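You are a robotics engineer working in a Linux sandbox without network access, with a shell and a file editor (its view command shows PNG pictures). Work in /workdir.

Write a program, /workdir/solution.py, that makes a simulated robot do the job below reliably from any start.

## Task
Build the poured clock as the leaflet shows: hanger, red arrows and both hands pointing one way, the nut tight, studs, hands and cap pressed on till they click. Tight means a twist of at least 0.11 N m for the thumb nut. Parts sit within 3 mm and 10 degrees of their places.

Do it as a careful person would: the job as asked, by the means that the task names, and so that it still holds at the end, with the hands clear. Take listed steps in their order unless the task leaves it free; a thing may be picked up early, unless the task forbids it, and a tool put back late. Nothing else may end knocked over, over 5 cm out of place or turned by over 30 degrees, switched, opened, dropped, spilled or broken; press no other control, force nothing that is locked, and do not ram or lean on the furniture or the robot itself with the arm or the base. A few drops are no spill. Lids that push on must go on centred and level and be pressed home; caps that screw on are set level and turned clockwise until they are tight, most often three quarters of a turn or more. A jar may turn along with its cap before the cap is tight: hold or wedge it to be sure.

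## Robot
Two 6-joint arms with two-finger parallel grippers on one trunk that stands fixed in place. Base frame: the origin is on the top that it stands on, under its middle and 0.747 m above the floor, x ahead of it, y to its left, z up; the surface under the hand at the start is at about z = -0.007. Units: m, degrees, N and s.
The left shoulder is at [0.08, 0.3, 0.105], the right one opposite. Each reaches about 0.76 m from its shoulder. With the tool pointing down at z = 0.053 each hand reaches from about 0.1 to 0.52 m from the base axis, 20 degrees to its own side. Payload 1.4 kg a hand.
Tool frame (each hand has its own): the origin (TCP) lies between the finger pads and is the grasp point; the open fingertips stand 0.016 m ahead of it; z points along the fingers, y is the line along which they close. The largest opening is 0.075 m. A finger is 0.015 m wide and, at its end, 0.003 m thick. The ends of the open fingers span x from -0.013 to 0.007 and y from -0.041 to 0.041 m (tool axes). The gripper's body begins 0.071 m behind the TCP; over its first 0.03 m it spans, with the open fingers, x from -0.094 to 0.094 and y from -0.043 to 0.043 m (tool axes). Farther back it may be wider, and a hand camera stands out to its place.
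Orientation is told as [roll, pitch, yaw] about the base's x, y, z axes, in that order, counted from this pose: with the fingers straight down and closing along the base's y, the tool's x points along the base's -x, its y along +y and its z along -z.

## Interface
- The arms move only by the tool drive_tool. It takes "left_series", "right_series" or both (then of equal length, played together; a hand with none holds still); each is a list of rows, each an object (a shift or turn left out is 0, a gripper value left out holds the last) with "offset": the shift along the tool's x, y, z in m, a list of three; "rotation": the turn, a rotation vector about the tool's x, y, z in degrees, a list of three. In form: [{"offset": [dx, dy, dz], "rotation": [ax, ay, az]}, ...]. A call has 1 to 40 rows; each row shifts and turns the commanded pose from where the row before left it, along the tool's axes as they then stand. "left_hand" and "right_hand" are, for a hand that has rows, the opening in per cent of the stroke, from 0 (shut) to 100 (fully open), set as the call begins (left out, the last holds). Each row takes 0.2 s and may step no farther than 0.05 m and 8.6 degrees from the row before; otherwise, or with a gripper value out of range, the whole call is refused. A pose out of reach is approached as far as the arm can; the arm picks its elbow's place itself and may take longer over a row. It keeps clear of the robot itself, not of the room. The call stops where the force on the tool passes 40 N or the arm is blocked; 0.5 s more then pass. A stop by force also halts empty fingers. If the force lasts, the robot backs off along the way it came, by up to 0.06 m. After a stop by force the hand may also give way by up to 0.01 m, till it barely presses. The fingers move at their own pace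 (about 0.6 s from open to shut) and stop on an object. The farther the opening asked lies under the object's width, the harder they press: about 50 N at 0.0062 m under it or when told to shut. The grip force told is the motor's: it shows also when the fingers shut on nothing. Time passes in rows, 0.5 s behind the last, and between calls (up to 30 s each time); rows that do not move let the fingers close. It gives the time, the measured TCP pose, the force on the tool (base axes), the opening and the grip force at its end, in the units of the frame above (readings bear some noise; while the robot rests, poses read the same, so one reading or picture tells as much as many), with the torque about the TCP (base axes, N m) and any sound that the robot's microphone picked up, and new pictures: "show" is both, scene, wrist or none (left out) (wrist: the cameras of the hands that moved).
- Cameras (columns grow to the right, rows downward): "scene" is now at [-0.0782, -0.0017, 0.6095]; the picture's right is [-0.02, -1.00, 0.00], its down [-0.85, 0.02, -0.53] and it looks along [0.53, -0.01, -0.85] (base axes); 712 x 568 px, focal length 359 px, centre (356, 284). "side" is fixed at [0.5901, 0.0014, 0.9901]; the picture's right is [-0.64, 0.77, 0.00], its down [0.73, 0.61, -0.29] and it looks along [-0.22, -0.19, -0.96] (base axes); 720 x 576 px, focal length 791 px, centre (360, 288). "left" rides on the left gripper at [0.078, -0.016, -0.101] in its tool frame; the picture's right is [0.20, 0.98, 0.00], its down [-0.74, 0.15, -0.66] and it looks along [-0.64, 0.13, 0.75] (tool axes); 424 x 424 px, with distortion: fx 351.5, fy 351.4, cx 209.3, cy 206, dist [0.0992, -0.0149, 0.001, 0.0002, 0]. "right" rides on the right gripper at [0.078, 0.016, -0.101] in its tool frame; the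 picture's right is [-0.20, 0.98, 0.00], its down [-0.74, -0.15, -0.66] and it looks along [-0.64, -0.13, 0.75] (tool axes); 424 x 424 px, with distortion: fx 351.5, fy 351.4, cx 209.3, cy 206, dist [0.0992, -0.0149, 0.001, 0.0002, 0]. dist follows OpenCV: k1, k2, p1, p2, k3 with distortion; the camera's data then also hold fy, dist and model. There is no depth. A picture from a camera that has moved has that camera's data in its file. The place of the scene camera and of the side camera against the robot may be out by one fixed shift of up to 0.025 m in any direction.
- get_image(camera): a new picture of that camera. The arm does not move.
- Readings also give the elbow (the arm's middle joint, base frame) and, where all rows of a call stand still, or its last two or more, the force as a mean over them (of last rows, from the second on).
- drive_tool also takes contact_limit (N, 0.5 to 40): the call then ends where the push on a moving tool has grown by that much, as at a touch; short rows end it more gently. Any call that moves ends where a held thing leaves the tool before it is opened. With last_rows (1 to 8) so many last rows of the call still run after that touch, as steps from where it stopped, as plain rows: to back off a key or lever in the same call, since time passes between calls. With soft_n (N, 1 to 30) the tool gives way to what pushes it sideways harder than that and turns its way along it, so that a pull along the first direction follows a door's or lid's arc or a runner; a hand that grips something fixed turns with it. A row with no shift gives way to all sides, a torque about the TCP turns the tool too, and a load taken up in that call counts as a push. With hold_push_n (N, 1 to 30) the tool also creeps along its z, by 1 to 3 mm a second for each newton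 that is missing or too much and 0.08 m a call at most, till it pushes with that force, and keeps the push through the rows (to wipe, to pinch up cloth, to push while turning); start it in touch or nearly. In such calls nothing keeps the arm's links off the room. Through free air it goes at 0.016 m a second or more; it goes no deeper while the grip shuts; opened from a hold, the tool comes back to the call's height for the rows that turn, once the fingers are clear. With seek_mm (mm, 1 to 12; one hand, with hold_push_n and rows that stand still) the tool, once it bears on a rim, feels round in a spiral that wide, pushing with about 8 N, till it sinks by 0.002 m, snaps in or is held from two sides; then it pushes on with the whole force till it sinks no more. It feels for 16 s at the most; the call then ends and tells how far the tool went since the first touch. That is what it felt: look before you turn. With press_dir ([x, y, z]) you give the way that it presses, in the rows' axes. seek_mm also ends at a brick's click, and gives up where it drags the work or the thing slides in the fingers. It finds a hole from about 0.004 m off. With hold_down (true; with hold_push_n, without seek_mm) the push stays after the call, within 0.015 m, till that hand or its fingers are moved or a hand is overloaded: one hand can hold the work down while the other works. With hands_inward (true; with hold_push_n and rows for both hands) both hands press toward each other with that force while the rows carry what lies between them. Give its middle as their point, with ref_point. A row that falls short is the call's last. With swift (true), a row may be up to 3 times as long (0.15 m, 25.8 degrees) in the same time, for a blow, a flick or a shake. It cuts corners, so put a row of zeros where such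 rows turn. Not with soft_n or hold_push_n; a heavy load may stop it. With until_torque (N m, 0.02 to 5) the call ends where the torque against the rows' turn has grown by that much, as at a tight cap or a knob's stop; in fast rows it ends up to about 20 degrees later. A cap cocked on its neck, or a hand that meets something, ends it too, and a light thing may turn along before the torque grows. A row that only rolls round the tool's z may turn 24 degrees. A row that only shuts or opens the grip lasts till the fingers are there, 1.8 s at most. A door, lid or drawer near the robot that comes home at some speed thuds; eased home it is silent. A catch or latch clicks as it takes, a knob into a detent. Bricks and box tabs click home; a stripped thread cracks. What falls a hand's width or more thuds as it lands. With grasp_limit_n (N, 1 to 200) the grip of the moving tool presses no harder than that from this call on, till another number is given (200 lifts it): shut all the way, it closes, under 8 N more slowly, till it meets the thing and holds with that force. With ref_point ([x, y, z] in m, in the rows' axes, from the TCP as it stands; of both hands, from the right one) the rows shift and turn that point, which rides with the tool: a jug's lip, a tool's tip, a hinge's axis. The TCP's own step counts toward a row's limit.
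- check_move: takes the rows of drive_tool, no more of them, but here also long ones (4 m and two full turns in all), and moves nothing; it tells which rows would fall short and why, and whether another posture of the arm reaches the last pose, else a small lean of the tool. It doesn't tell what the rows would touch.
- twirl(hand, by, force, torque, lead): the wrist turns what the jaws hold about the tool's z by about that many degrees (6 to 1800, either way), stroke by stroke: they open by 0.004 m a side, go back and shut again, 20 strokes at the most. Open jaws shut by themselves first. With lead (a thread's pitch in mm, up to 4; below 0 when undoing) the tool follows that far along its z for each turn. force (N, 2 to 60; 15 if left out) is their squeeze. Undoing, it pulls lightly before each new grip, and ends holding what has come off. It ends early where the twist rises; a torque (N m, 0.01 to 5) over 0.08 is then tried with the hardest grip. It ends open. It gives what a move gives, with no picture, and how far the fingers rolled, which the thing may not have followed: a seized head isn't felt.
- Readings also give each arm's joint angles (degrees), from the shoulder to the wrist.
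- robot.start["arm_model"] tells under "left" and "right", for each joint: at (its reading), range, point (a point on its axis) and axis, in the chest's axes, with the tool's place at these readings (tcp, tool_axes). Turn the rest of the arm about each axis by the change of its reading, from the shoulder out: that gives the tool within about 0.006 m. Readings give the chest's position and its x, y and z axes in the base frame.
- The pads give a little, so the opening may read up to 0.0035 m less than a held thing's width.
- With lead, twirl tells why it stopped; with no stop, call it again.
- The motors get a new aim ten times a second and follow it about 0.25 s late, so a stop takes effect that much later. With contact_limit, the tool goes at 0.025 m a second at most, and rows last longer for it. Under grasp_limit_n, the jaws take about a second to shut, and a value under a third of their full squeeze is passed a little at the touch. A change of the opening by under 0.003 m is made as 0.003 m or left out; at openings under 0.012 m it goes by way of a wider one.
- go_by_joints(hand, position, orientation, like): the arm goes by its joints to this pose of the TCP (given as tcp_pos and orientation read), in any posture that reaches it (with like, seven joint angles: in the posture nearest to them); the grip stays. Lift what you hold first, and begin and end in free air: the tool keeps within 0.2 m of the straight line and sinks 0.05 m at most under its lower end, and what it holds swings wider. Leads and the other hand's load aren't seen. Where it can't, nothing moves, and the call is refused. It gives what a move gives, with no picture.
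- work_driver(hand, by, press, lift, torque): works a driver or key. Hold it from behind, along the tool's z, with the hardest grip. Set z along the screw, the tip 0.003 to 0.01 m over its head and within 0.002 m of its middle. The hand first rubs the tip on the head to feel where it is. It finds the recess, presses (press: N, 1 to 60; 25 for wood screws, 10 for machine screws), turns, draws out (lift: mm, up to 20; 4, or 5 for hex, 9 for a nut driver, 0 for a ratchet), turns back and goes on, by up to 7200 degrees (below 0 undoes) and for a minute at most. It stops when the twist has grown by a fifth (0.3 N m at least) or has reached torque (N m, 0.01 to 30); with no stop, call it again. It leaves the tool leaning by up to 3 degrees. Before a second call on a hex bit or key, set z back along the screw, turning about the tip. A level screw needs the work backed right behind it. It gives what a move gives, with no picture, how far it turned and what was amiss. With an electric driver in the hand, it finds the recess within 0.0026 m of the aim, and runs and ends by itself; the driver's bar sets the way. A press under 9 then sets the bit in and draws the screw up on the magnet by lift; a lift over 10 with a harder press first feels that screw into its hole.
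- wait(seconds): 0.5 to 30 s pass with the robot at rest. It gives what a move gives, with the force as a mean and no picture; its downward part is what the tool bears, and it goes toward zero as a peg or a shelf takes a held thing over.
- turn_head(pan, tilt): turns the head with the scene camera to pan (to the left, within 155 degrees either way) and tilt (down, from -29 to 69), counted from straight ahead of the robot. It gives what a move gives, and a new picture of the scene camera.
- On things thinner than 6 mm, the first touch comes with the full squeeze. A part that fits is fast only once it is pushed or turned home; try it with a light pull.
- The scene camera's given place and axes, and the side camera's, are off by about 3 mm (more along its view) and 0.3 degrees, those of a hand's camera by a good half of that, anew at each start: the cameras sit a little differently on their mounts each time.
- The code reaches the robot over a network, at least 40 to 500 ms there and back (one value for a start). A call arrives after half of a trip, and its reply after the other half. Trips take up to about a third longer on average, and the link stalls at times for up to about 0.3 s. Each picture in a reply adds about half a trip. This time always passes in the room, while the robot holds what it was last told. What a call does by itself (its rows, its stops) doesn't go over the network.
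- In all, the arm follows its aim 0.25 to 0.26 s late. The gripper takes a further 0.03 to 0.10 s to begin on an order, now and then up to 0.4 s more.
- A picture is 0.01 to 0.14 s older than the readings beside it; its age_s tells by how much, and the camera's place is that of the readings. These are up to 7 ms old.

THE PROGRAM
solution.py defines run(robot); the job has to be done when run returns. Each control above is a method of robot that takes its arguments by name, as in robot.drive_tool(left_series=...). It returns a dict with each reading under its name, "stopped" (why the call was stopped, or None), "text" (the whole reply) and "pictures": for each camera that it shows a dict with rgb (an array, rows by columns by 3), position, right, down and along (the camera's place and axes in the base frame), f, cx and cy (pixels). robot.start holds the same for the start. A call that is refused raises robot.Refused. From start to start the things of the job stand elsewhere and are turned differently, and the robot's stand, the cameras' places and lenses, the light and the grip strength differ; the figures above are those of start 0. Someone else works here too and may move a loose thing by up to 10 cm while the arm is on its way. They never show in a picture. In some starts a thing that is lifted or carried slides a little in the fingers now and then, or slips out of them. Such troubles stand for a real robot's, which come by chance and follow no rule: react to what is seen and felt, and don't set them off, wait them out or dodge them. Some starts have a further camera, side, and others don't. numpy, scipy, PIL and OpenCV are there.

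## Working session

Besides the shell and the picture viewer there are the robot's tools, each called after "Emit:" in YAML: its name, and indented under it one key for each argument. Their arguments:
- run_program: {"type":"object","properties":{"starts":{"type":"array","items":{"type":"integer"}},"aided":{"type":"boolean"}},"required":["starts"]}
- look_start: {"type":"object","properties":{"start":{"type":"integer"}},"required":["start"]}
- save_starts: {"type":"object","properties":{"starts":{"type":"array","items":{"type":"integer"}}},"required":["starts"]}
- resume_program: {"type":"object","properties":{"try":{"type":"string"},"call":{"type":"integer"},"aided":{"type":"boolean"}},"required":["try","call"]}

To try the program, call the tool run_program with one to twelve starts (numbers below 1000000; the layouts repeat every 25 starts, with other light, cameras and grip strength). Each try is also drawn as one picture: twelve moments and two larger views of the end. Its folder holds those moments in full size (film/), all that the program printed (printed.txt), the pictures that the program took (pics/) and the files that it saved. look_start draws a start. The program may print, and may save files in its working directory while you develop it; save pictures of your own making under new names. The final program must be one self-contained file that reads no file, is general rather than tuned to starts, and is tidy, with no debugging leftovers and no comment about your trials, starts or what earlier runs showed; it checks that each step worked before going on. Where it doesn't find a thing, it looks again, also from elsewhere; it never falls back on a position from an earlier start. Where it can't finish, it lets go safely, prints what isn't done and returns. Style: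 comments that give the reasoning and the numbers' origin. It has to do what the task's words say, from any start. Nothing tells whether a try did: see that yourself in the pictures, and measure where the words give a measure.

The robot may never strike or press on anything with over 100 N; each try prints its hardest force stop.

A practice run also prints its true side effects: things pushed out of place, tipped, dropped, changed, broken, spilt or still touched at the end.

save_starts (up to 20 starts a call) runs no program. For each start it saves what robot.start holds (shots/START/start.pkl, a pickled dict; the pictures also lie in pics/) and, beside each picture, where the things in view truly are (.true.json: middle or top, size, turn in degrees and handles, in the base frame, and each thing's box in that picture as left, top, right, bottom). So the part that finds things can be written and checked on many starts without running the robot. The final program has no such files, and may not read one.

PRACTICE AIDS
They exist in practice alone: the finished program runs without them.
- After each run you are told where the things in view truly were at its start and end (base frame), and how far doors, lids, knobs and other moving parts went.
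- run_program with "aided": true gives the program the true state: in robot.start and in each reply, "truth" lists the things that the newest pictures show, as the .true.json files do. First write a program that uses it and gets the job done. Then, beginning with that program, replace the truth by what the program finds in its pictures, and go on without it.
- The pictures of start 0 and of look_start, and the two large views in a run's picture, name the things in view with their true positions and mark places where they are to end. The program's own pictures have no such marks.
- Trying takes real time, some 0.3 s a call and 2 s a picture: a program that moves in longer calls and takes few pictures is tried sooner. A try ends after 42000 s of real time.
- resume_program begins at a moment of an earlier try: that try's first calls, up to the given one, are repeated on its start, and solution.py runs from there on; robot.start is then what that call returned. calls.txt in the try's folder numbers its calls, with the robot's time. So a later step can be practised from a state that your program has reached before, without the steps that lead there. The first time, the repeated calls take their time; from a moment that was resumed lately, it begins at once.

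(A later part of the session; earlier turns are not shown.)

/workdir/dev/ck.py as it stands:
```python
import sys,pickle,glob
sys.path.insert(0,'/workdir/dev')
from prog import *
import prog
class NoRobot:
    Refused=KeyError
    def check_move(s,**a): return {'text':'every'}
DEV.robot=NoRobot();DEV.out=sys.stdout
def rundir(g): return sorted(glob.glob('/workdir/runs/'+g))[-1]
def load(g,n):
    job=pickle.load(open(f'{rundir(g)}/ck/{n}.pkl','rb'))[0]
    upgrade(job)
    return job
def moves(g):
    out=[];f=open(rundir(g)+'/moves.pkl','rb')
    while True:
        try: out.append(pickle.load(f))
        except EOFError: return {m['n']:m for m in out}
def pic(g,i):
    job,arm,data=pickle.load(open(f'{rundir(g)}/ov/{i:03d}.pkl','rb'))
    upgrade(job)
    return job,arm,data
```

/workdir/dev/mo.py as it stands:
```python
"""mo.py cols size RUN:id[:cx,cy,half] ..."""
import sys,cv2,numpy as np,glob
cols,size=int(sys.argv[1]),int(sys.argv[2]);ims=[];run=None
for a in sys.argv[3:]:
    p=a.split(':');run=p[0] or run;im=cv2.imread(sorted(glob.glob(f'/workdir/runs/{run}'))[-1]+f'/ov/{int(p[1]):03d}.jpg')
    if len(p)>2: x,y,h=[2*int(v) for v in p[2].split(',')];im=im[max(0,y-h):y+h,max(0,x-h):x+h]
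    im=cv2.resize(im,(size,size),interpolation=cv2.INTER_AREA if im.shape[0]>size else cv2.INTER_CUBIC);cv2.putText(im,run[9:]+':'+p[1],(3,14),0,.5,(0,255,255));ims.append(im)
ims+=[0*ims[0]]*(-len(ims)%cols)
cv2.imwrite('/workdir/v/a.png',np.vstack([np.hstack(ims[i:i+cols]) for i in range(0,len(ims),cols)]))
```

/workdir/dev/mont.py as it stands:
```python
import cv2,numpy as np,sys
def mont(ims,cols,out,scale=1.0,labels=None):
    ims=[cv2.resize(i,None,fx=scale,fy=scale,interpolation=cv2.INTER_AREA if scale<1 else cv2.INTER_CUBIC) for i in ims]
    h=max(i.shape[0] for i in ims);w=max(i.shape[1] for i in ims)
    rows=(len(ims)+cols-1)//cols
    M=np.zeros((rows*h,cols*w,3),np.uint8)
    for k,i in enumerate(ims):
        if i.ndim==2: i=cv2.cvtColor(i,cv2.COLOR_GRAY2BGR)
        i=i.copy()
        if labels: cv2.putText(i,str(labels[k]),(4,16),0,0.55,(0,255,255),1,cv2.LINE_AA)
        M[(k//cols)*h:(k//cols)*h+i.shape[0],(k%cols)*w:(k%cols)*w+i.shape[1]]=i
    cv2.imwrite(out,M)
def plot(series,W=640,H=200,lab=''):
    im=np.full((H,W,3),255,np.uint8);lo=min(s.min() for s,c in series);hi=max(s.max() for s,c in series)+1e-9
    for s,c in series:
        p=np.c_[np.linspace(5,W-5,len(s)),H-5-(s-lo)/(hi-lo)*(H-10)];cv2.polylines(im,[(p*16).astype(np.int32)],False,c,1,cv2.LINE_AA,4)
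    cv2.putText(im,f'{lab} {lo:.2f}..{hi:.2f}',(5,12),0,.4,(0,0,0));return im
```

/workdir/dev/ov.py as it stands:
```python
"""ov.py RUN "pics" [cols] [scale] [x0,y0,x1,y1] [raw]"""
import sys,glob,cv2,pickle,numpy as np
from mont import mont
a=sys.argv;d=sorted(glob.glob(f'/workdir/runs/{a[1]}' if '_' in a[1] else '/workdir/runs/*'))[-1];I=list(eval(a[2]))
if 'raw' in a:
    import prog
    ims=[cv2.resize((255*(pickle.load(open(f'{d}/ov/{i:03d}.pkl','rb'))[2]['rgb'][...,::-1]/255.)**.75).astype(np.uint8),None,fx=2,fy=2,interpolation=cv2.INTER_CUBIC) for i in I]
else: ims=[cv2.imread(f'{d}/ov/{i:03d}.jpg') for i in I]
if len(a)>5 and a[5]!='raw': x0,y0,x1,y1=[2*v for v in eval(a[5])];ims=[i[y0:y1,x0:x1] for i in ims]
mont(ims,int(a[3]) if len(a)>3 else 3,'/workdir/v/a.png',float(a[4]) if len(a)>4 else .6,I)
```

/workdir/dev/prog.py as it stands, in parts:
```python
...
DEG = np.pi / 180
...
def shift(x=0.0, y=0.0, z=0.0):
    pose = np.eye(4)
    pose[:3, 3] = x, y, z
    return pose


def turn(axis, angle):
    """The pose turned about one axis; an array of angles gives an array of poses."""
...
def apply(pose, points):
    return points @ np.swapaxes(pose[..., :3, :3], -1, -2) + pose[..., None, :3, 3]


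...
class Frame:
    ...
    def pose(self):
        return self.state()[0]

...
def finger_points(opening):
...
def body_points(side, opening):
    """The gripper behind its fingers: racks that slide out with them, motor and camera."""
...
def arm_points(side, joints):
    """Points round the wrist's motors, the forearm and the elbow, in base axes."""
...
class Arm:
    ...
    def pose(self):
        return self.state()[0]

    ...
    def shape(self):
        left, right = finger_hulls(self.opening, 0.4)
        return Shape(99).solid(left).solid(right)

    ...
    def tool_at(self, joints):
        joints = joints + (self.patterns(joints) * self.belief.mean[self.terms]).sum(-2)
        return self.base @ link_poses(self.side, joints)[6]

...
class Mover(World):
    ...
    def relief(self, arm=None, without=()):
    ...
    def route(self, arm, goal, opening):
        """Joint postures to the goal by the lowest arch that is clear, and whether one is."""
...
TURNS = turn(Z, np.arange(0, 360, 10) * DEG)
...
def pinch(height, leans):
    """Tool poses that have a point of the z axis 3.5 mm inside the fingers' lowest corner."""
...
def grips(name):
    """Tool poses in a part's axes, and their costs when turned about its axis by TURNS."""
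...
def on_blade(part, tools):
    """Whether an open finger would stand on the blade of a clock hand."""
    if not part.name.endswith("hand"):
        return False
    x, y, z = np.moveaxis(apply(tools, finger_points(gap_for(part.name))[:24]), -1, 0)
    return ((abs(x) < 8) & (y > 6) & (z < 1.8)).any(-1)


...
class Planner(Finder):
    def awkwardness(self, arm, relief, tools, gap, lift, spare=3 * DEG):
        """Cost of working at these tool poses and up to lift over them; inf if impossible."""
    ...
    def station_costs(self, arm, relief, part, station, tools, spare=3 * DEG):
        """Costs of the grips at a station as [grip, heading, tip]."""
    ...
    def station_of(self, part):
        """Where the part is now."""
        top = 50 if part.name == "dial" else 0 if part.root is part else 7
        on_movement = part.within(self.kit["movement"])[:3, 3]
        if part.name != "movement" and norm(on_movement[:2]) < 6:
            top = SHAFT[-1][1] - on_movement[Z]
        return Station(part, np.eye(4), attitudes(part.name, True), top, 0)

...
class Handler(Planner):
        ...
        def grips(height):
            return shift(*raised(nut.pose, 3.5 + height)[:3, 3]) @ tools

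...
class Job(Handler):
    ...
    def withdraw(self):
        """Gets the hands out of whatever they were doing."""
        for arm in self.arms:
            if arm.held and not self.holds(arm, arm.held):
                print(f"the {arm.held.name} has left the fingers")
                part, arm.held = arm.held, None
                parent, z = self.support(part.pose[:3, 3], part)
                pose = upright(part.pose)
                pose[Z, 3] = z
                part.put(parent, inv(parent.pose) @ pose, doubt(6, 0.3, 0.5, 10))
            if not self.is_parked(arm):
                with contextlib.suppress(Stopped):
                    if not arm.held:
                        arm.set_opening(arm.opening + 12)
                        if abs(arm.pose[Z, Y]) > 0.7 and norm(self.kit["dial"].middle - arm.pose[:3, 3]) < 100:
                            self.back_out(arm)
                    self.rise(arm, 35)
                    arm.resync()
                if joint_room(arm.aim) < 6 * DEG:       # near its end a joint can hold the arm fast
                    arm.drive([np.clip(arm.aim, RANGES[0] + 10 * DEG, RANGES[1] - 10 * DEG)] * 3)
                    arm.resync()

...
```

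```bash
cd /workdir/dev; R=070_start38; grep -n "leant\|TROUBLE\|^==" ../runs/$R/log.txt | cut -c1-250 | head -20; ./G $R "plan movement" "nowhere" cpmt | cut -c1-200 | head -50
```

```text
74:== surveyed call 81 real 131s cpu 17s
88:== held movement call 93 real 145s cpu 18s
90:TROUBLE the right arm stopped: stopped in row 33 (right hand): the held thing left the tool; the commanded pose is now the measured one
91:== trouble call 94 real 155s cpu 18s
178:TROUBLE the movement is nowhere to be seen
179:== trouble call 204 real 299s cpu 35s
253:TROUBLE the movement is nowhere to be seen
254:== trouble call 301 real 423s cpu 50s
318:TROUBLE the movement is nowhere to be seen
319:== trouble call 384 real 527s cpu 62s
plan movement right lean 12 way 0 tip 0 cost 0.7 pick 0 1 stations
c85 r 16r at [305.5 -444.4 52] lag [-2.3 -0 -5.3] F [-1 1 2] op 74.5 
p32:move(191 .93 m0.9)
c87 r 4r at [306.4 -444.7 26.7] lag [-2 -0.9 -1.8] F [0 0 1] op 66.6 
p33:move(215 .92 m0.6)
c89 r 2r at [305 -445.4 17.1] lag [-1.1 -0.7 -1.9] F [1 -1 1] op 66.6
p34:move(217 .93 m0.5) miss [0.7 -0.4 1]
c91 r 3r at [304.9 -444.3 16.4] lag [0.1 -1.7 0.9] F [-2 -0 -0] op 55.1 {'grasp_limit_n': 200, 'right_hand': 0}
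c92 r 5r at [304.9 -443.8 39.5] lag [1.2 -1 4.6] F [0 0 -1] op 55.1
p35:move(193 .89 m0.9)
in hand [0.84 -0.23 1.43 -0.13 -0.1 0.2]
movement [298 -440 47] yaw -75 tilt 0 | est [304.3 -442.3 46.3] yaw -74.9 tilt 0.1
== held movement call 93 real 145s
c94 r 33r at [446.1 -263.1 53.9] lag [-1.2 0.9 -1.8] F [0 0 -0] op 6.1 stopped in row 33 (right hand): the held thing left the tool; the commanded pose is now the measured one {'stopped in r
TROUBLE the right arm stopped: stopped in row 33 (right hand): the held thing left the tool; the commanded pose is now the measured one
== trouble call 94 real 155s
c95 r 3r at [446.2 -263.6 53.9] lag [-0.1 0.4 0] F [-0 -1 1] op 18.2 
c96 r 11r at [445.7 -263.3 113.3] lag [1 -1.1 4.5] F [-3 -1 -2] op 18.2
c97 r 20r at [380.4 -262.8 145.6] lag [-0.7 0 2.6] F [2 1 -0] op 75.1 
p36:hold(414 .90 m0.9) boar(180 .98 m0.7) move(167 .60 m1) move(160 .57 m1.4) hang(74 .89 m0.7) hour!(47 .51 m0.3) hour!(47 .64 m0.9) rubb(39 .95 m0.7) minu(23 .96 m0.3) thum(24 .92 m0.4) stee!(28 .68
c99 r 3r at [379.8 -262.7 145.9] lag [-0.4 0.2 2] F [-1 -0 -1] op 75.1 
p37:hold(400 .93 m0.5) boar(181 .98 m0.7) move(165 .62 m0.7) move(165 .64 m0.7) hang(78 .86 m0.5) hour!(40 .50 m0.5) hour(40 .70 m1.1) rubb(36 .94 m0.6) minu(27 .89 m0.4) stee!(26 .81 m0.4) thum(21 .9
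c101 r 6r at [390.6 -278.5 167.4] lag [0 -0.2 2.5] F [-0 0 -1] op 75.1 
p38:hold(364 .94 m0.9) boar(322 .98 m0.7) move!(165 .39 m1.3) move(165 .60 m2.4) hang(71 .90 m0.3) minu(57 .96 m0.2) hour!(45 .44 m0.4) hour(45 .67 m0.9)
c103 r 8r at [343.3 -276.1 133.2] lag [0.7 -1 1.7] F [2 0 1] op 75.1 
p39:hold(336 .86 m0.7) boar(294 .97 m1.5) move!(150 .39 m1.4) move!(150 .46 m2.3) hang(47 .89 m0.2) rubb(28 .96 m0.4)
c105 r 6r at [413.9 -262.2 136.8] lag [2 0.5 -1.3] F [-3 -0 -1] op 75.1 
p40:hold(345 .86 m0.9) boar(152 .99 m0.5) hang(77 .90 m0.1) rubb(46 .96 m0.4) hour!(47 .49 m0.7) hour!(47 .64 m0.7) stee!(19 .79 m0.1) minu(22 .95 m0.5) move!(104 .39 m0.2) move!(95 .28 m0.2) move!(11
c108 r 15r at [307.3 -253.9 268.8] lag [-1 -1.7 0.6] F [0 1 0] op 75.1 
p41:hold(468 .88 m0.7) boar(297 .99 m0.5) thum(37 .89 m0.6) hang(33 .94 m0.5) rubb(31 .87 m0.4) cap(21 1.00 m0.4) stee!(23 .83 m0.4) move(71 .85 m0.1) move!(55 .51 m1.2) move!(62 .60 m1.5) move!(65 .6
c111 r 13r at [397.5 -289.8 155.2] lag [0.7 0 -0.2] F [-2 -0 -1] op 75.1 
p42:hold(398 .89 m1.2) boar(251 .98 m0.5) move!(92 .38 m0.8) move!(81 .53 m3) hang(73 .90 m0.4) minu(50 .98 m0.3) hour!(46 .57 m0.4) hour!(45 .62 m1.2) stud(16 1.00 m0.5)
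c113 r 7r at [351.2 -278.3 122.8] lag [-1.4 -0.5 0.6] F [2 -1 1] op 75.1 
p43:hold(375 .78 m0.5) hold(380 .78 m0.2) boar(275 .97 m1.6) move!(92 .12 m0.6) move!(109 .40 m4.3) hang(45 .87 m0.2) rubb(25 .96 m0.7)
c116 r 9r at [275 -302.1 389.1] lag [-2.5 0 1.3] F [-0 2 -2] op 75.1
p44:move!(40 .62 m0.5) move!(31 .35 m0.3) move(34 .85 m1.5) move!(91 .38 m0.4)
c119 r 10r at [402.6 -297.9 156] lag [0.8 -0.2 -2.9] F [-0 -0 0] op 75.1 
p45:hold(367 .90 m0.9) boar(270 .97 m0.3) move!(101 .39 m3.1) move!(95 .40 m1.8) hang(72 .86 m0.4) minu(50 .92 m0.4) hour!(49 .45 m0.4) hour!(47 .53 m0.9) stud(19 .95 m0.6) stud(17 .88 m0.5)
c121 r 7r at [358.7 -267.8 124.4] lag [-1.9 0.7 -0.9] F [2 -1 1] op 75.1 
p46:hold(380 .82 m0.7) boar(256 .94 m1.1) move!(96 .31 m1.8) move!(98 .42 m3.1) hang(61 .90 m0.4) rubb(38 .95 m0.6) hour!(38 .55 m0.6) hour(38 .68 m0.9) stee(25 .92 m0.5) thum(36 .92 m0.3) minu(25 .96
p47:move!(69 .41 m1) move!(97 .33 m0.8) move!(104 .31 m0.5) move!(102 .37 m0.4)
p48:move!(25 .44 m0.3) move!(49 .45 m1.5) move!(16 .69 m1.2) move!(46 .37 m0.4)
c125 r 6r at [440.1 -297.6 129.9] lag [1.6 0.7 -0.1] F [-3 1 -1] op 75.1 
p49:hold(306 .89 m0.9) boar(243 .98 m0.7) hang(83 .95 m0.4) rubb(52 .94 m0.5) hour!(57 .39 m0.5) hour!(52 .54 m1.4) minu(40 .97 m0.3) stee!(40 .78 m0.4) stee!(40 .78 m0.3) thum(24 .96 m0.4) stud(18 .9
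c127 r 17r at [611.2 -446.5 122.5] lag [1.2 -2 -1.1] F [-2 1 -1] op 75.1 
p50:boar(355 .90 m0.5) minu(85 .98 m0.8) thum(70 .99 m0.3) hang(28 .89 m1) stud(21 1.00 m0.7) hour!(17 .06 m0.1) move!(73 .18 m1) move!(69 .21 m0.5) move!(133 .16 m0.7) move!(94 .13 m0.4)
c129 r 15r at [383.7 -95.7 157.9] lag [-3.6 1.3 0.5] F [1 -0 1] op 75.1 
p51:dial(214 .94 m0.7) hold(56 .75 m0.4) hold(58 .74 m0.1)
c132 r 10r at [276.2 -299.6 388.7] lag [-3.6 -2.8 1.7] F [-0 2 -2] op 75.1
c134 l 15r at [41.2 188.5 108.6] lag [-0.3 -2.5 -0.2] F [2 -1 1] op 75.1 
```

```bash
cd /workdir/dev; R=070_start38; ./G $R "specks" "surveyed" cpt hour | cut -c1-150 | head -50; cat ../src/f_world.py
```

```text
c29 r 16r at [695.3 -286.2 45] lag [-2.2 0.4 -4.2] F [-0 -1 -0] op 74.5 
p12:hour(51 1.00 m0.9)
c31 r 7r at [725.5 -310.4 32.3] lag [-0.5 -1.2 -2.6] F [-1 0 0] op 74.5 
p13:
stud [723 -303 2] yaw -138 tilt 0 | est [728.8 -306.1 1.6] yaw 0 tilt 0.1
c33 r 4r at [710.3 -318.5 38.2] lag [0.1 1.7 5] F [4 -0 0] op 74.5 
p14:hour(34 .97 m1.3)
c35 r 3r at [718.3 -321.8 43.1] lag [-0.2 0.3 -5.4] F [-4 -0 -1] op 74.5 
p15:hour(21 1.00 m0.5)
stud [746 -323 2] yaw -153 tilt 0 | est [752.1 -326.5 1.9] yaw 0 tilt 0
route arch 0.12 crowding 0.1 rows 10.9
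c37 r 13r at [328.8 -342.8 54.3] lag [-1.2 -0.7 0.5] F [0 0 -0] op 74.5 
p16:
c39 r 8r at [329 -345.6 32.3] lag [0.5 0 -0.9] F [2 -0 0] op 74.5 
p17:
stud [326 -341 2] yaw 130 tilt 0 | est [331.7 -343.2 2.2] yaw 0 tilt 0
c41 r 13r at [299.3 -104.1 94.8] lag [-1.7 2.2 -0.8] F [-1 -1 -2] op 74.5 
p18:
c43 r 4r at [347.2 -66 96.3] lag [0.5 -2.3 -0.3] F [-1 -2 -1] op 74.5 
p19:
c45 r 15r at [522 -397.1 62.6] lag [0.3 1.2 -1.6] F [-5 2 -2] op 74.5 
p20:
c47 r 16r at [321.1 11.8 96.3] lag [-1.9 -2.6 0.6] F [2 2 1] op 74.5 
p21:
c50 r 13r at [276.8 -300 389.2] lag [-1.3 -2.4 -0.8] F [-0 2 -2] op 74.5
c52 l 24r at [414.4 -3.1 54.3] lag [0.3 0.3 -0.8] F [1 -0 1] op 75.1 
p22:
c55 l 22r at [273.4 296.2 383.9] lag [-0.7 0.6 0.4] F [0 2 -2] op 75.1
c57 r 16r at [592.6 -377.8 57.5] lag [1.6 0 -0.1] F [-3 0 -1] op 74.5 
p23:hour!(69 .39 m0.8) hour!(69 .57 m6.7)
c59 r 15r at [348.2 -0.2 95.7] lag [0.2 -0.6 1.7] F [0 1 1] op 74.5 
p24:
c62 r 13r at [274.2 -301.4 387.1] lag [-0.6 -0.4 0.1] F [-0 -0 -3] op 74.5
c67 r 13r at [303.9 -108.4 94.1] lag [-1.3 1.9 -2.9] F [-0 0 -0] op 74.5 
p25:
c69 r 4r at [354.5 -73.9 95] lag [0.5 0.4 0.3] F [-2 -1 -1] op 74.5 
p26:
c71 r 9r at [443.7 -295.4 131.4] lag [-0.6 -2.2 2.1] F [1 0 -0] op 74.5 
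p27:hour!(55 .42 m0.5) hour!(51 .63 m1.1)
c73 r 21r at [592.2 -519.6 60.9] lag [1.4 -0.6 -2.5] F [-0 1 0] op 74.5 
p28:
c75 r 19r at [598.7 -505.4 51.6] lag [2.8 1 -0.5] F [-2 0 -0] op 74.5 
p29:
stud [612 -521 10] yaw -148 tilt 0 | est [618.8 -525.5 9.9] yaw -0 tilt 0.1
c77 r 19r at [293.1 -169.8 53.4] lag [1.8 0.4 -1] F [0 -1 0] op 74.5 
p30:
c80 r 12r at [274.8 -162.6 43.7] lag [-0.4 -0.8 -0.3] F [1 1 0] op 74.5 
p31:hour!(23 .61 m0.1)
cap [296 -171 1] yaw -84 tilt 0 | est [301.7 -172.7 1.2] yaw 0 tilt 0
holder [430 -268 12] yaw 122 tilt 0 | est [436.1 -270.8 11.6] yaw 121.6 tilt 0
# ------------------------------------------------------------------ the table and what is on it

class World:
    """Keeps track of the things by the cameras."""

    def __init__(self, robot):
        self.robot = robot
        self.belief = belief = Belief()
        self.random = np.random.default_rng(0)
        self.arms = [Arm(robot, belief, name) for name in ("left", "right")]
        self.table = Frame(belief, None, shift(z=-5), doubt(z=4))
        # The head camera is out by one shift of up to 25 mm, and sits loosely on its mount.
        self.head = Frame(belief, Frame(belief, None, np.eye(4), doubt(10, 10)), np.eye(4),
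                          doubt(2, 4, 0.25, 0.25))
        self.things = []
        self.reference = {}

    def new(self, name):
        self.things.append(Thing(self.belief, name, SHAPES[name]))
        return self.things[-1]

    def placed(self):
        return {thing: thing.pose for thing in self.things
                if thing.rests_on(self.table) or isinstance(thing.parent, Arm)}

    def picture(self, arm=None, data=None):
        """A picture of an arm's camera or of the head's, with the robot masked out."""
        name = arm.name if arm else "scene"
        data = data or self.robot.get_image(camera=name)["pictures"][name]
        seen = self.reference.setdefault(name, [])
        if (colour := table_colour(data["rgb"])) is not None:
            seen.append(colour)
        reference = np.median(seen, 0) if seen else np.array([-0.08, -0.18, 4.8])
        if arm:
            picture = Picture(data, arm.camera, reference)
            picture.clear[345:] = 0             # the gripper's body fills these rows
            hulls = apply(inv(arm.camera.within(arm)), finger_hulls(arm.opening, 1))
        else:
            head = copy.copy(self.head)         # shares the unknowns, keeps this picture's pose
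            head.local = shift(*np.multiply(data["position"], 1000))
            head.local[:3, :3] = Rotation.from_matrix(np.transpose(
                [data["right"], data["down"], data["along"]])).as_matrix()
            picture = Picture(data, head, reference)
            hulls = [apply(inv(head.pose), hull) for each in self.arms
                     for hull in self.arm_hulls(each)]
        for hull in hulls:
            picture.fill(picture.clear, hull, 0)
        return picture

    @staticmethod
    def arm_hulls(arm):
        links = arm.base @ link_poses(arm.side, arm.true_joints)
        half = max(43, arm.opening / 2 + 28)
        boxes = [(0, (-35, 50), (-40, 40), (-90, 30)), (1, (-30, 30), (-35, 35), (0, 295)),
                 (2, (-85, -30), (-30, 30), (-10, 260)), (3, (-100, 35), (-38, 38), (-30, 105)),
                 (6, (-75, -13), (-31, 31), (-195, -85)), (6, (-90, 7), (-half, half), (-88, -50))]
        return [apply(links[k], np.array(list(itertools.product(*spans)))) for k, *spans in boxes]

    def fit(self, picture, thing, span=99):
        """Fits one thing near where it is believed to be. Gives how well it fits, or 0 if it
        is not seen there; the belief changes only with a good fit."""
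        belief = self.belief
        mean, cov, blockers = belief.mean, belief.cov, self.placed()
        outline = Outline(picture, thing, blockers)
        if (count := len(outline.edges)) < 16:
            return 0
        riders = (Outline(picture, other, blockers) for other in blockers if other.rests_on(thing))
        change = rough_fit(outline, riders, self.random, span)
        if np.any(change):
            belief.mean = mean + change
            outline = Outline(picture, thing, self.placed())
        merit = 0
        if len(outline.edges) >= 16:
            share = fine_fit(outline, mean) * min(1, 1.15 * len(outline.edges) / count)
            colour = outline.colour_share()
            # Clutter puts an edge under a third of the points by chance, and under more of few.
            needed = 0.65 + 1.3 / np.sqrt(len(outline.edges))
            held = isinstance(thing.parent, Arm)        # then it is there, whatever is behind it
            mirrors = thing.name == "hanger"
            merit = share + 0.3 * min(max(colour, 0.5) if held or mirrors else colour, 0.6)
            merit *= merit > needed - 0.05 * held
            log_fit(picture, outline, share, colour, merit, mean, cov)  #dev
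        if not merit:
            belief.mean, belief.cov = mean, cov
        return merit

    def give_leeway(self, thing):
        """Allows for a thing having been nudged, or having slid in the fingers, unnoticed."""
        yaw = 0 if thing.name in ROUND else 6
        if isinstance(thing.parent, Arm):       # it pivots between the pads, and slides up or down
            thing.loosen([0.5, 0.2, 0.5, 2 * DEG, 6 * DEG, 2 * DEG], thing.parent.pose @ shift(z=12))
            thing.loosen(doubt(0, 2 * (thing.name != "dial"), 0, yaw * thing.name.endswith("hand")),
                         upright(thing.pose))
        elif thing.parent is self.table or thing.name in KNOBS and thing.parent.name == "board":
            thing.loosen(doubt(3, 1.5 * (thing.name in KNOBS), 0, yaw / 2, thing.local))
        else:                                   # the holder's brackets keep the movement's turn
            thing.loosen(doubt(0.4, 0, 0, yaw * (thing.name != "movement")))

    def track(self, picture, thing, edges, biggest):
        """Fits a thing where it is believed to be. Unless that fits well, it is also tried
        within its leeway, and left there if that fits clearly better."""
        belief = self.belief
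        before = belief.mean, belief.cov
        merit = self.fit(picture, thing)
        edge_on = thing.name == "dial" and thing.parent is picture.camera.parent
        if merit < 1 and edges > 30 and not edge_on:
            first, (belief.mean, belief.cov) = (belief.mean, belief.cov), before
            self.give_leeway(thing)
            if biggest and edges > 100 and isinstance(arm := picture.camera.parent, Arm):
                belief.fade(arm.play, 1, 2.5 * PLAY)    # it may be the arm, in a posture new to it
            least = 0 if isinstance(thing.parent, Arm) else 0.8 + 1.3 / np.sqrt(edges)
            if self.fit(picture, thing) > max(merit + 0.1, least):
                DEV.line += "*"  #dev
                return True
            belief.mean, belief.cov = first
        return merit > 0

    def observe(self, picture, names=SHAPES.keys() - {"leaflet"}):
        """Fits the things in the picture, the biggest first. Gives those it saw."""
        log_picture(self, picture)  #dev
        blockers = self.placed()
        sizes = {thing: len(Outline(picture, thing, blockers).edges)
                 for thing in blockers if thing.name in names}
        return {thing for thing in sorted(sizes, key=sizes.get, reverse=True)
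                if sizes[thing] >= 16 and self.track(picture, thing, sizes[thing],
                                                     sizes[thing] == max(sizes.values()))}

    def spots_of(self, thing):
        """The colour spots of a thing and, with less weight, of what lies on it."""
        return np.concatenate([
            np.c_[apply(part.within(thing), part.shape.spots[:, :3]),
                  part.shape.spots[:, 3:] * [1, 1 if part is thing else 0.25]]
            for part in self.things if part is thing or part.rests_on(thing)])

    def guesses(self, picture, thing, z):
        """Upright poses at the height z whose colours suit the picture, the best first."""
        spots = self.spots_of(thing)
        size = norm(thing.shape.corners[:, :2], axis=1).max()
        view = inv(picture.camera.pose)
        scale = picture.focal[0] / (picture.camera.pose[2, 3] - z) / 1.3      # pixels a mm
        stride = int(np.clip(size * scale / 5, 2, 16))
        blur = 1 if stride < 3 else 2 if stride < 8 else 4
        places = picture.on_level(grid(*(np.arange(4, n - 4, stride) for n in picture.size)), z)
        places = twist(np.pad(places[norm(places, axis=1) < 1100], [(0, 0), (0, 3)]))
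        turns = turn(Z, np.arange(0, 360, 5) * DEG)
        merit = np.max([picture.colour_match(view @ places @ each, spots, blur)
                        for each in turns[::9]], 0)
        poses = places[np.argsort(-merit)[:60]] @ turns[:, None]
        for step in (0.12, 0.05, 0.02, 0):          # each turn finds its own best place
            merit = picture.colour_match(view @ poses, spots, blur if step > 0.03 else 1)
            best = poses[np.arange(len(turns)), merit.argmax(1)]
            nudges = grid(range(-2, 3), range(-2, 3)) * step * min(size, 100)
            poses = twist(np.pad(nudges, [(0, 0), (0, 4)])) @ best[:, None]
        merit = merit.max(1)
        peaks = np.flatnonzero(merit >= np.max([np.roll(merit, k) for k in range(-4, 5)], 0))
        return [best[k] for k in peaks[np.argsort(-merit[peaks])][:4] if merit[k] > 0.25]

    def try_poses(self, picture, thing, choices, favours=0.0):
        """Keeps the (parent, local pose, doubt) that fits the picture best, if any does.
        Gives the merit of each, 0 where it does not fit."""
        before = thing.parent, thing.local, self.belief.mean, self.belief.cov
        merits, result = np.zeros(len(choices)), before
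        for k, (choice, favour) in enumerate(zip(choices, merits + favours)):
            self.belief.mean, self.belief.cov = before[2:]
            thing.put(*choice)
            if merit := self.fit(picture, thing, 5):
                merit += favour + (picture.cover(thing) / 100 if thing.name in KNOBS else 1.6 *
                                   picture.colour_match(thing.within(picture.camera),
                                                        self.spots_of(thing), 0))
                DEV.line += f"={merit:.2f}"  #dev
            if merit > merits.max():
                result = *choice[:2], self.belief.mean, self.belief.cov
            merits[k] = merit
        thing.parent, thing.local, self.belief.mean, self.belief.cov = result
        return merits

    def find(self, picture, thing):
        """Looks all over the picture for a thing that stands on the table or on the puck."""
        log_picture(self, picture)  #dev
        floor = self.table.pose
        z = floor[2, 3] + (35.2 if thing.name == "dial" else 0)
        sigmas = doubt(40, 2, 1, 15) if thing.name == "leaflet" else doubt(40, 0.1, 0.1, 15)
        choices = [(self.table, inv(floor) @ pose, sigmas) for pose in self.guesses(picture, thing, z)]
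        return (self.try_poses(picture, thing, choices) > 0).any()

    def read_arrow(self, picture, thing):
        """Outlines repeat as a thing turns; a close picture of its red arrow settles its turn."""
        if thing.name not in ("dial", "movement"):
            return True
        arrow = thing.shape.spots[thing.shape.spots[:, 3] == RED]
        angles = np.arange(0, 360, 3 if thing.name == "dial" else 90) * DEG
        merit = picture.colour_match(thing.within(picture.camera) @ turn(Z, angles), arrow, 1)
        if merit.max() < 0.4 * arrow[:, 4].sum():
            return False
        if merit[0] < 0.8 * merit.max():
            thing.hand_over(thing.parent, turn(Z, angles[merit.argmax()]))
            thing.loosen(doubt(0.5, 0, 0, 3))
            return bool(self.fit(picture, thing))
        return True
```

```bash
cd /workdir/dev; R=070_start38; ./E ov.py $R "[36,39]" 2 0.8
```

```text
(no output)
```

View /workdir/v/a.png

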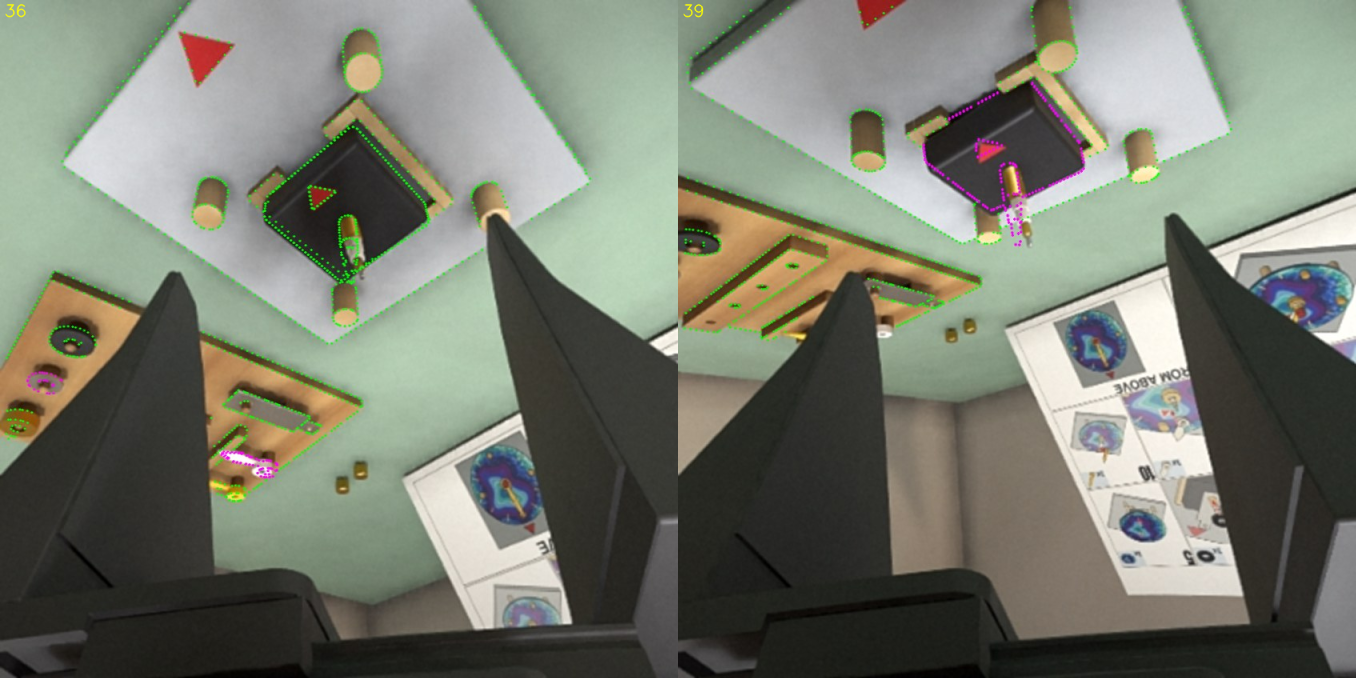

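```bash
cd /workdir/dev; ./E <<'X'
from ck import *
R='070_start38';M=moves(R)
j,arm,d=pic(R,15);h=j.kit['hour hand'];P=apply(h.pose,np.r_[h.shape.corners,np.c_[np.zeros(8),np.linspace(0,40,8),np.ones(8)]])
rel=j.relief(arm)
def pts(q,op=75):
    T=arm.tool_at(q);return [apply(T,finger_points(op)),apply(T,body_points(arm.side,op)),apply(arm.base,arm_points(arm.side,q))]
prev=None
for c in sorted(M):
    m=M[c]
    if m['side']>0 or c>60 or c<22: continue
    if prev is not None:
        arm.aim=prev;way,ok=j.route(arm,m['aim'],75)
        D=np.array([[norm(p[:,None]-P,axis=-1).min() for p in pts(q)] for q in way])
        print(c,m['rows'],len(way),D.min(0).round(),D.argmin(0),(m['q']/DEG).round(),((m['q']-m['cmd'])/DEG).round(1))
    prev=m['aim']
X
./E mo.py 3 450 070_start38:14 :15 :23
```

```text
24 25 23 [137. 194. 282.] [0 1 0] [ 45.  12.  82.  79.   3. -45.] [-0.2  0.4 -0.3 -0.3 -0.4  0.3]
27 19 17 [326. 306. 359.] [ 8  9 10] [-28.  -7. 109.  72.   1.  -0.] [ 0.1  0.4 -0.3  0.2  0.2 -0.3]
29 16 14 [ 30.  91. 166.] [12 13 13] [ 6. 66. 31. 43. 25. 24.] [-0.1  0.8 -2.5  1.2 -0.3 -0.4]
31 7 5 [ 27.  47. 127.] [3 4 4] [-1. 69. 28. 36. -0. -3.] [ 0.2 -0.1 -0.3  0.2  0.4  0.1]
33 4 2 [ 22.  53. 135.] [1 0 0] [ 0. 62. 40. 32.  7.  4.] [-0.2  0.6 -0.4  0.2 -0.4 -0.4]
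35 3 1 [ 24.  58. 138.] [0 0 0] [ 0. 65. 33. 36.  7.  4.] [-0.  -0.5  0.1  0.1 -0.  -0.1]
  route arch 0.12 crowding 0.1 rows 10.9
37 13 11 [  6.  74. 157.] [0 0 0] [ -8.  13. 107.  63.   1.  -1.] [ 0.4  0.4 -0.3  0.1  0.5  0.4]
39 8 6 [289. 257. 271.] [0 0 0] [ -5. -20. 148.  15.   9.   9.] [-0.2  0.2 -0.6  1.  -0.3  0. ]
41 13 11 [303. 282. 342.] [3 3 2] [40. 19. 89. 74. -0. -2.] [-0.4 -0.2  0.1 -0.   0.3  0.1]
43 4 2 [403. 399. 462.] [1 1 1] [40. 32. 70. 79.  0. -1.] [ 0.2 -0.3  0.3 -0.5 -0.2 -0. ]
45 15 13 [108. 117. 205.] [12 12 11] [-16.  50.  47.  76.  -5.  30.] [-0.  -0.1 -0.2  0.2  0.3 -0.3]
47 16 14 [120. 119. 204.] [0 0 0] [47. 38. 60. 79. -9.  3.] [ 0.1  1.1 -1.6  0.7  0.2  0.5]
50 13 13 [408. 420. 492.] [5 3 2] [  1. -26.  72.  78.   1.   0.] [ 1.   0.3 -0.3 -0.1  0.7  0.7]
57 16 14 [ 49. 110. 188.] [13 13 13] [  2.  57.  41.  69.  18. -65.] [-0.1  0.2 -0.6  0.8 -0.4  0.6]
59 15 13 [ 62. 128. 203.] [0 0 0] [46. 37. 60. 76. -0.  3.] [ 0.1  0.1  0.2 -0.3  0.1 -0.1]
```

View /workdir/v/a.png

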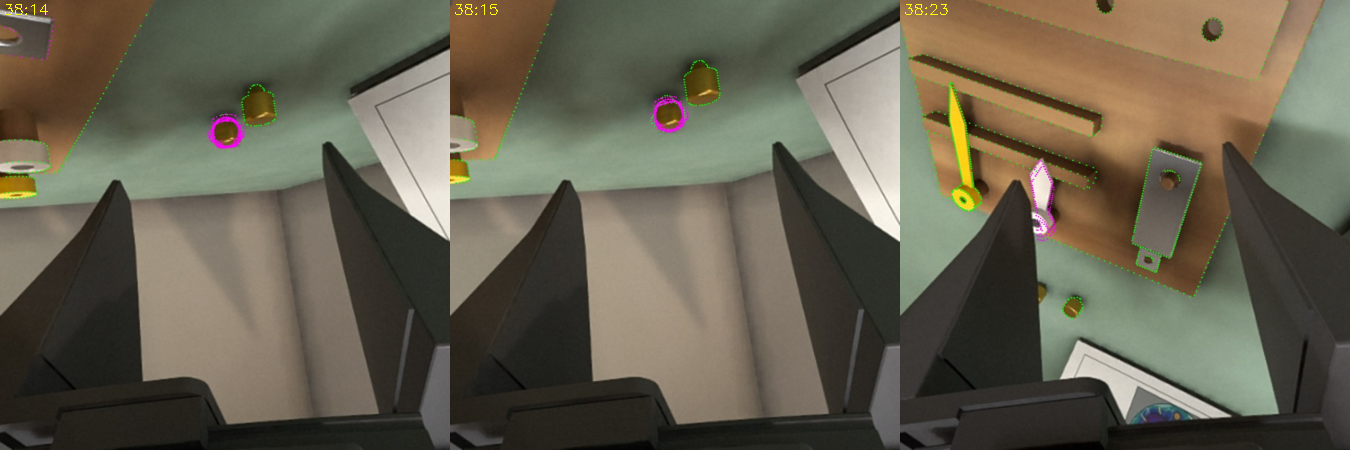

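```bash
cd /workdir/runs; grep -H "left the fingers" */printed.txt | sed 's/printed.txt://; s/has left the fingers//' | tr '\n' ';'; echo; grep -l "The clock is built" */printed.txt | sed 's/.*start//; s/\/.*//' | sort -nu | wc -l; cd ../dev;  ./G 070_start71 "plan minute" "no hand" cpmt minu | cut -c1-200 | head -40;  ./G 070_start91 "plan minute" "TROUBLE" cpmt minu | cut -c1-200 | head -40
```

```text
048_start15/the stud ;070_start38/the movement ;
24
plan minute hand right lean 40 way 27 tip 2 cost 21.6 pick 20.3 1 stations
c1009 r 15r at [760.8 -329.7 62.8] lag [-1.1 -1.8 -3.1] F [-2 0 -0] op 33.5 
p310:minu(99 .95 m0.7)
c1011 r 3r at [758.3 -329.8 36.9] lag [1 -1 6.2] F [-0 0 -0] op 25.7 
p311:minu(115 .91 m0.5)
c1013 r 2r at [760.1 -329.6 34.9] lag [-0.4 -1.1 -0.5] F [2 1 -1] op 25.7
p312:minu(116 .83 m1.3) miss [-0.6 -0.1 -3.3]
c1015 r 2r at [759.8 -329.7 32.2] lag [-0.4 -1.1 1.2] F [2 1 0] op 25.7
p313:minu(114 .87 m0.6) miss [-0.4 -0.2 -0.6]
c1017 r 2r at [760.2 -329.4 28.4] lag [-1.3 -1.1 -1.9] F [4 -0 1] op 25.7
c1018 r 3r at [760.4 -328 30.2] lag [-1.1 -1.1 -2.1] F [-5 0 0] op 7.7 {'grasp_limit_n': 15, 'right_hand': 0}
TROUBLE the fingers did not close on the minute hand
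== trouble call 1018 real 1554s
c1019 r 3r at [761.1 -327.5 31.1] lag [-1.8 -1.6 -3] F [-0 -1 -0] op 20.1 
c1020 r 11r at [758.1 -326.4 91.2] lag [-0.5 1 -1] F [7 -0 1] op 20.1
c1021 r 16r at [312 -220.3 148.5] lag [-3.2 -0.6 -0.2] F [2 -0 0] op 74.7 
p314:
c1023 r 14r at [594 -330 134.4] lag [1.9 -0.5 -1.2] F [-3 1 -1] op 74.7 
p315:minu!(97 .24 m1) minu(92 .70 m7.7)
c1025 r 12r at [709.3 -352.8 57.4] lag [0.8 1.6 -3.8] F [-2 0 -1] op 74.7 
p316:minu!(116 .25 m0.6) minu!(124 .46 m5.9)
c1027 r 8r at [713.5 -325.3 47.4] lag [1.2 1.9 3.1] F [-6 -1 -0] op 74.7 
p317:minu!(119 .27 m0.3) minu(123 .63 m3.6)
c1029 r 15r at [690.6 -345.7 103.6] lag [-1.2 0.1 5.3] F [2 -1 0] op 74.7 
p318:
c1031 r 3r at [710.6 -345.6 82.2] lag [0.5 -1.1 -4.6] F [-3 0 -1] op 74.7 
p319:minu!(96 .36 m0.5) minu!(77 .42 m1.9) minu!(97 .25 m1.2) minu!(81 .21 m0.8) minu!(80 .35 m1.6) minu!(93 .57 m1) minu!(76 .39 m1.3) minu!(92 .38 m1.5) minu!(86 .19 m1.5) minu!(87 .22 m1) minu!(83 
c1033 r 8r at [618.3 -292.1 253.5] lag [-2.1 0.7 -0.2] F [2 -2 2] op 74.7 
p320:
c1035 r 18r at [720.5 -349.7 54.7] lag [1.3 0.4 -2.7] F [-1 -0 0] op 74.7 
p321:minu!(74 .31 m0.9) minu!(79 .41 m1.2) minu!(48 .23 m1) minu!(48 .29 m1.9) minu!(68 .43 m1) minu!(91 .58 m1.1) minu(70 .70 m2.9) minu!(78 .38 m2.1) minu!(60 .32 m2.1) minu!(48 .38 m1.7) minu!(41 .
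c1037 r 20r at [740.6 -337.8 82] lag [0.6 -1.8 3] F [1 -0 0] op 74.7 
p322:minu!(85 .32 m0.8) minu!(76 .28 m2.1) minu!(85 .35 m1.7) minu!(92 .18 m1.1) minu!(100 .37 m1) minu!(92 .37 m1.1) minu!(80 .28 m1.7) minu!(99 .37 m0.5) minu!(96 .30 m1.1) minu!(84 .31 m1) minu!(77
c1040 r 18r at [273.2 -295.1 387.5] lag [-1.8 -1.2 -1.6] F [-0 -0 2] op 74.7
c1045 r 19r at [709.3 -355.9 78.7] lag [1.9 -1.6 -0.3] F [-3 1 -1] op 74.7 
p323:minu!(84 .29 m0.5) minu!(90 .36 m1.2) minu!(59 .41 m1.6) minu!(74 .22 m0.5) minu!(78 .35 m1.5) minu(78 .67 m0.9) minu!(105 .40 m1.3) minu!(84 .21 m1) minu!(59 .44 m1.6) minu!(55 .25 m0.9) minu!(7
c1047 r 3r at [706.8 -354.2 75.8] lag [0.4 -1.5 6.5] F [3 -0 1] op 74.7 
p324:minu!(76 .32 m0.5) minu!(57 .42 m1.8) minu!(74 .30 m1.9) minu!(79 .25 m1.3) minu!(97 .42 m1.9) minu(75 .72 m0.4) minu!(80 .42 m1.2) minu!(94 .23 m0.9) minu!(51 .51 m1.5) minu!(61 .29 m1.3) minu!(
minute hand [746 -360 21] yaw 151 tilt 0 | est [757.2 -359.6 8.5] yaw 152.1 tilt 0.2
plan minute hand left lean 40 way 0 tip 0 cost inf pick inf 7 stations
plan minute hand right lean 8 way 10 tip 13 cost 21 pick 17.1 1 stations
c540 r 34r at [738.8 -308.8 66.4] lag [0.9 -1.8 -1.1] F [-1 -0 0] op 34 
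p190:minu(137 .92 m4.6)
c542 r 3r at [740.7 -307.7 46.2] lag [0.8 -0.7 3.5] F [3 -0 -0] op 26 
p191:minu(147 .88 m1)
c544 r 2r at [740.5 -307.9 35.3] lag [1.6 -0.8 5.3] F [-4 -1 -1] op 26
p192:minu(143 .77 m0.9) minu(143 .80 m0.3) miss [0.7 0.7 2.4]
c546 r 2r at [740.9 -308 37.5] lag [0.7 -0.3 -0.9] F [-8 0 -1] op 26
p193:minu(145 .83 m0.4) miss [-0.0 0.9 -0.7]
c548 r 2r at [741.5 -308.5 38.5] lag [0.5 0 -2.1] F [-3 0 0] op 26
c549 r 3r at [743.4 -307.4 40.8] lag [-1.2 -0.6 -5] F [9 -0 0] op 6.3 {'grasp_limit_n': 15, 'right_hand': 0}
TROUBLE the fingers did not close on the minute hand
```

```bash
cd /workdir/dev; grep -n -A12 "^def hand_shape" ../src/b_shapes.py; grep -n -A22 "^def board_shape" ../src/b_shapes.py;  grep -n -A4 "^ON_BOARD" ../src/b_shapes.py; grep -h "plan minute\|plan hour" ../runs/0[567]*/log.txt | awk '$10>0' | sort | uniq | head; ./E <<'X'
from ck import *
import os
for r,c in (('070_start71',1009),('070_start91',540)):
    n=max(k for k in (int(f[:-4]) for f in os.listdir(f'/workdir/runs/{r}/ck')) if k<c);print(r,n)
    j=load(r,n);p=j.kit['minute hand'];arm=j.arms[1];b=j.kit['board']
    ang=np.r_[0,-44:-7:6, 8:45:6];tools,own=grips(p.name)
    rel=j.relief(arm,[p])
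    for y in (22,32,42):
        out=[]
        for roll in (0,8,14,20,26,32):
            T=np.array([p.pose@shift(y=y,z=0.5)@TURNS[w]@turn(X,s*roll*DEG)@pinch(-1.5,np.r_[-40:66:3]*DEG) for w in (9,27) for s in (-1,1)])
            out.append(j.awkwardness(arm,rel,T,20,17).min())
        print('blade',y,np.round(out,1))
    L=b.local
    for d in (0,15,30,45):
        v=arm.axis-p.pose[:2,3];v/=norm(v);b.local=shift(*v*d)@L
        rel=j.relief(arm,[p]);here=j.station_of(p)
        c=j.station_costs(arm,rel,p,here,tools)-here.tip_costs+np.where(on_blade(p,TURNS[:,None]@here.tips@tools[:,None,None]),np.inf,0)
        c=c.min((0,1));print(round(norm(arm.axis-p.pose[:2,3])),[(a,c[abs(ang)==a].min().round(1).item()) for a in (0,8,14,20,26,32,38)])
X
```

```text
180:def hand_shape(hole, half_width, widest, length, kind):
181-    blade = [(3, 6), (half_width, widest), (0, length), (-half_width, widest), (-3, 6)]
182-    shape = Shape(1.5).prism(circle(15), 0, 6.5).mark(circle(hole, corners=24), 6.5)
183-    shape.prism(np.array(blade), 0, 1.3, False)
184-    along = np.linspace(12, 0.87 * length, 5)
185-    shape.colour(kind, grid([0], along), 1.3, 0.6).colour(kind, circle(10, corners=6), 6.5, 0.4)
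186-    return shape.colour(kind, grid((-13, 13), along), 0, -0.7)
187-
188-
189-def knob_shape(profile, kind):
190-    """A stud or the cap: 12 mm wide and round."""
191-    top = profile[-1][1]
192-    shape = Shape(1).lathe(profile).colour(kind, circle(5, corners=6), top)
121:def board_shape():
122-    shape = Shape(4).prism(box(-90, 90, -110, 110), 0, 7.6).prism(box(-80, 80, -42, -18), 8, 18)
123-    for y in (20, 50):
124-        shape.prism(box(-19.9, 79.7, y - 3.8, y + 3.8), 8, 17.7)
125-    for x in (-60, -20, 20, 60):
126-        shape.mark(circle(6.6, x, -30, 16), 18)
127-    for name in ("hanger", "rubber washer", "steel washer", "thumb nut"):
128-        for diameter, top in ((12, 17.7), (6, 24.5)):           # a pedestal and its peg
129-            outline = circle(diameter, *ON_BOARD[name][:2], 8)
130-            shape.solid(np.r_[at_height(outline, 8), at_height(outline, top)])
131-    wood = np.r_[grid((-80, 80), (-100, -60, 0, 60, 100)), grid((-30, 25), (-55, 0, 100))]
132-    around = np.r_[grid((-104, 104), (-90, 0, 90)), grid((-70, 0, 70), (-124, 124))]
133-    return shape.colour(WOOD, wood, 8).colour(WOOD, around, 8, -0.7)
134-
135-
136-def dial_shape():
137-    shape = Shape(3).prism(circle(150, corners=96), 0, 5).mark(circle(8.6), 5)
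138-    for hour in range(12):
139-        outline = box(-1.2, 1.2, 56.9, 69.2) if hour % 3 else circle(6.5, 0, 60, 24)
140-        shape.mark(outline @ turn(Z, hour * 30 * DEG)[:2, :2], 5)
141-    shape.colour(BLUE, np.r_[circle(125, corners=12), circle(40, corners=5)], 5)
142-    shape.colour(BLUE, circle(178, corners=12), 5, -0.7).colour(BLUE, [0, 37.5], 5, -0.3)
143-    shape.colour(GOLD, circle(124, corners=12) @ turn(Z, 15 * DEG)[:2, :2], 5, 0.01)
227:ON_BOARD = {"hanger": (-60, 30, 0), "rubber washer": (-60, -85, 0),
228-            "steel washer": (-10, -85, 0), "thumb nut": (40, -85, 0),
229-            "hour hand": (5, 88, np.pi), "minute hand": (55, 88, np.pi)}
230-SHAPES = {
231-    "holder": holder_shape(), "board": board_shape(), "dial": dial_shape(),
plan hour hand right lean 16 way 12 tip 8 cost 5.5 pick 0.6 1 stations
plan hour hand right lean 16 way 12 tip 8 cost 5.6 pick 0.6 1 stations
plan minute hand right lean 40 way 26 tip 3 cost 24.9 pick 17.8 7 stations
plan minute hand right lean 40 way 27 tip 2 cost 21.6 pick 20.3 1 stations
plan minute hand right lean 8 way 10 tip 13 cost 21.0 pick 17.1 1 stations
070_start71 1008
blade 22 [inf inf inf inf inf inf]
blade 32 [inf inf inf inf inf inf]
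blade 42 [inf inf inf inf inf inf]
709 [(0, inf), (8, inf), (14, inf), (20, inf), (26, inf), (32, inf), (38, 3.3)]
694 [(0, inf), (8, inf), (14, inf), (20, inf), (26, inf), (32, 3.0), (38, 2.4)]
679 [(0, inf), (8, inf), (14, inf), (20, 2.7), (26, 2.9), (32, 2.2), (38, 1.9)]
664 [(0, 2.0), (8, 2.2), (14, 2.1), (20, 1.9), (26, 2.2), (32, 1.8), (38, 1.8)]
070_start91 539
blade 22 [inf inf inf inf inf inf]
blade 32 [inf inf inf inf inf inf]
blade 42 [inf inf inf inf inf inf]
687 [(0, inf), (8, inf), (14, inf), (20, inf), (26, inf), (32, 3.0), (38, 2.4)]
672 [(0, inf), (8, 2.9), (14, 3.7), (20, 2.4), (26, 2.9), (32, 2.2), (38, 1.9)]
657 [(0, 2.2), (8, 1.9), (14, 2.0), (20, 1.9), (26, 2.2), (32, 1.8), (38, 1.7)]
642 [(0, 1.8), (8, 1.5), (14, 1.5), (20, 1.2), (26, 1.6), (32, 1.6), (38, 1.6)]
```

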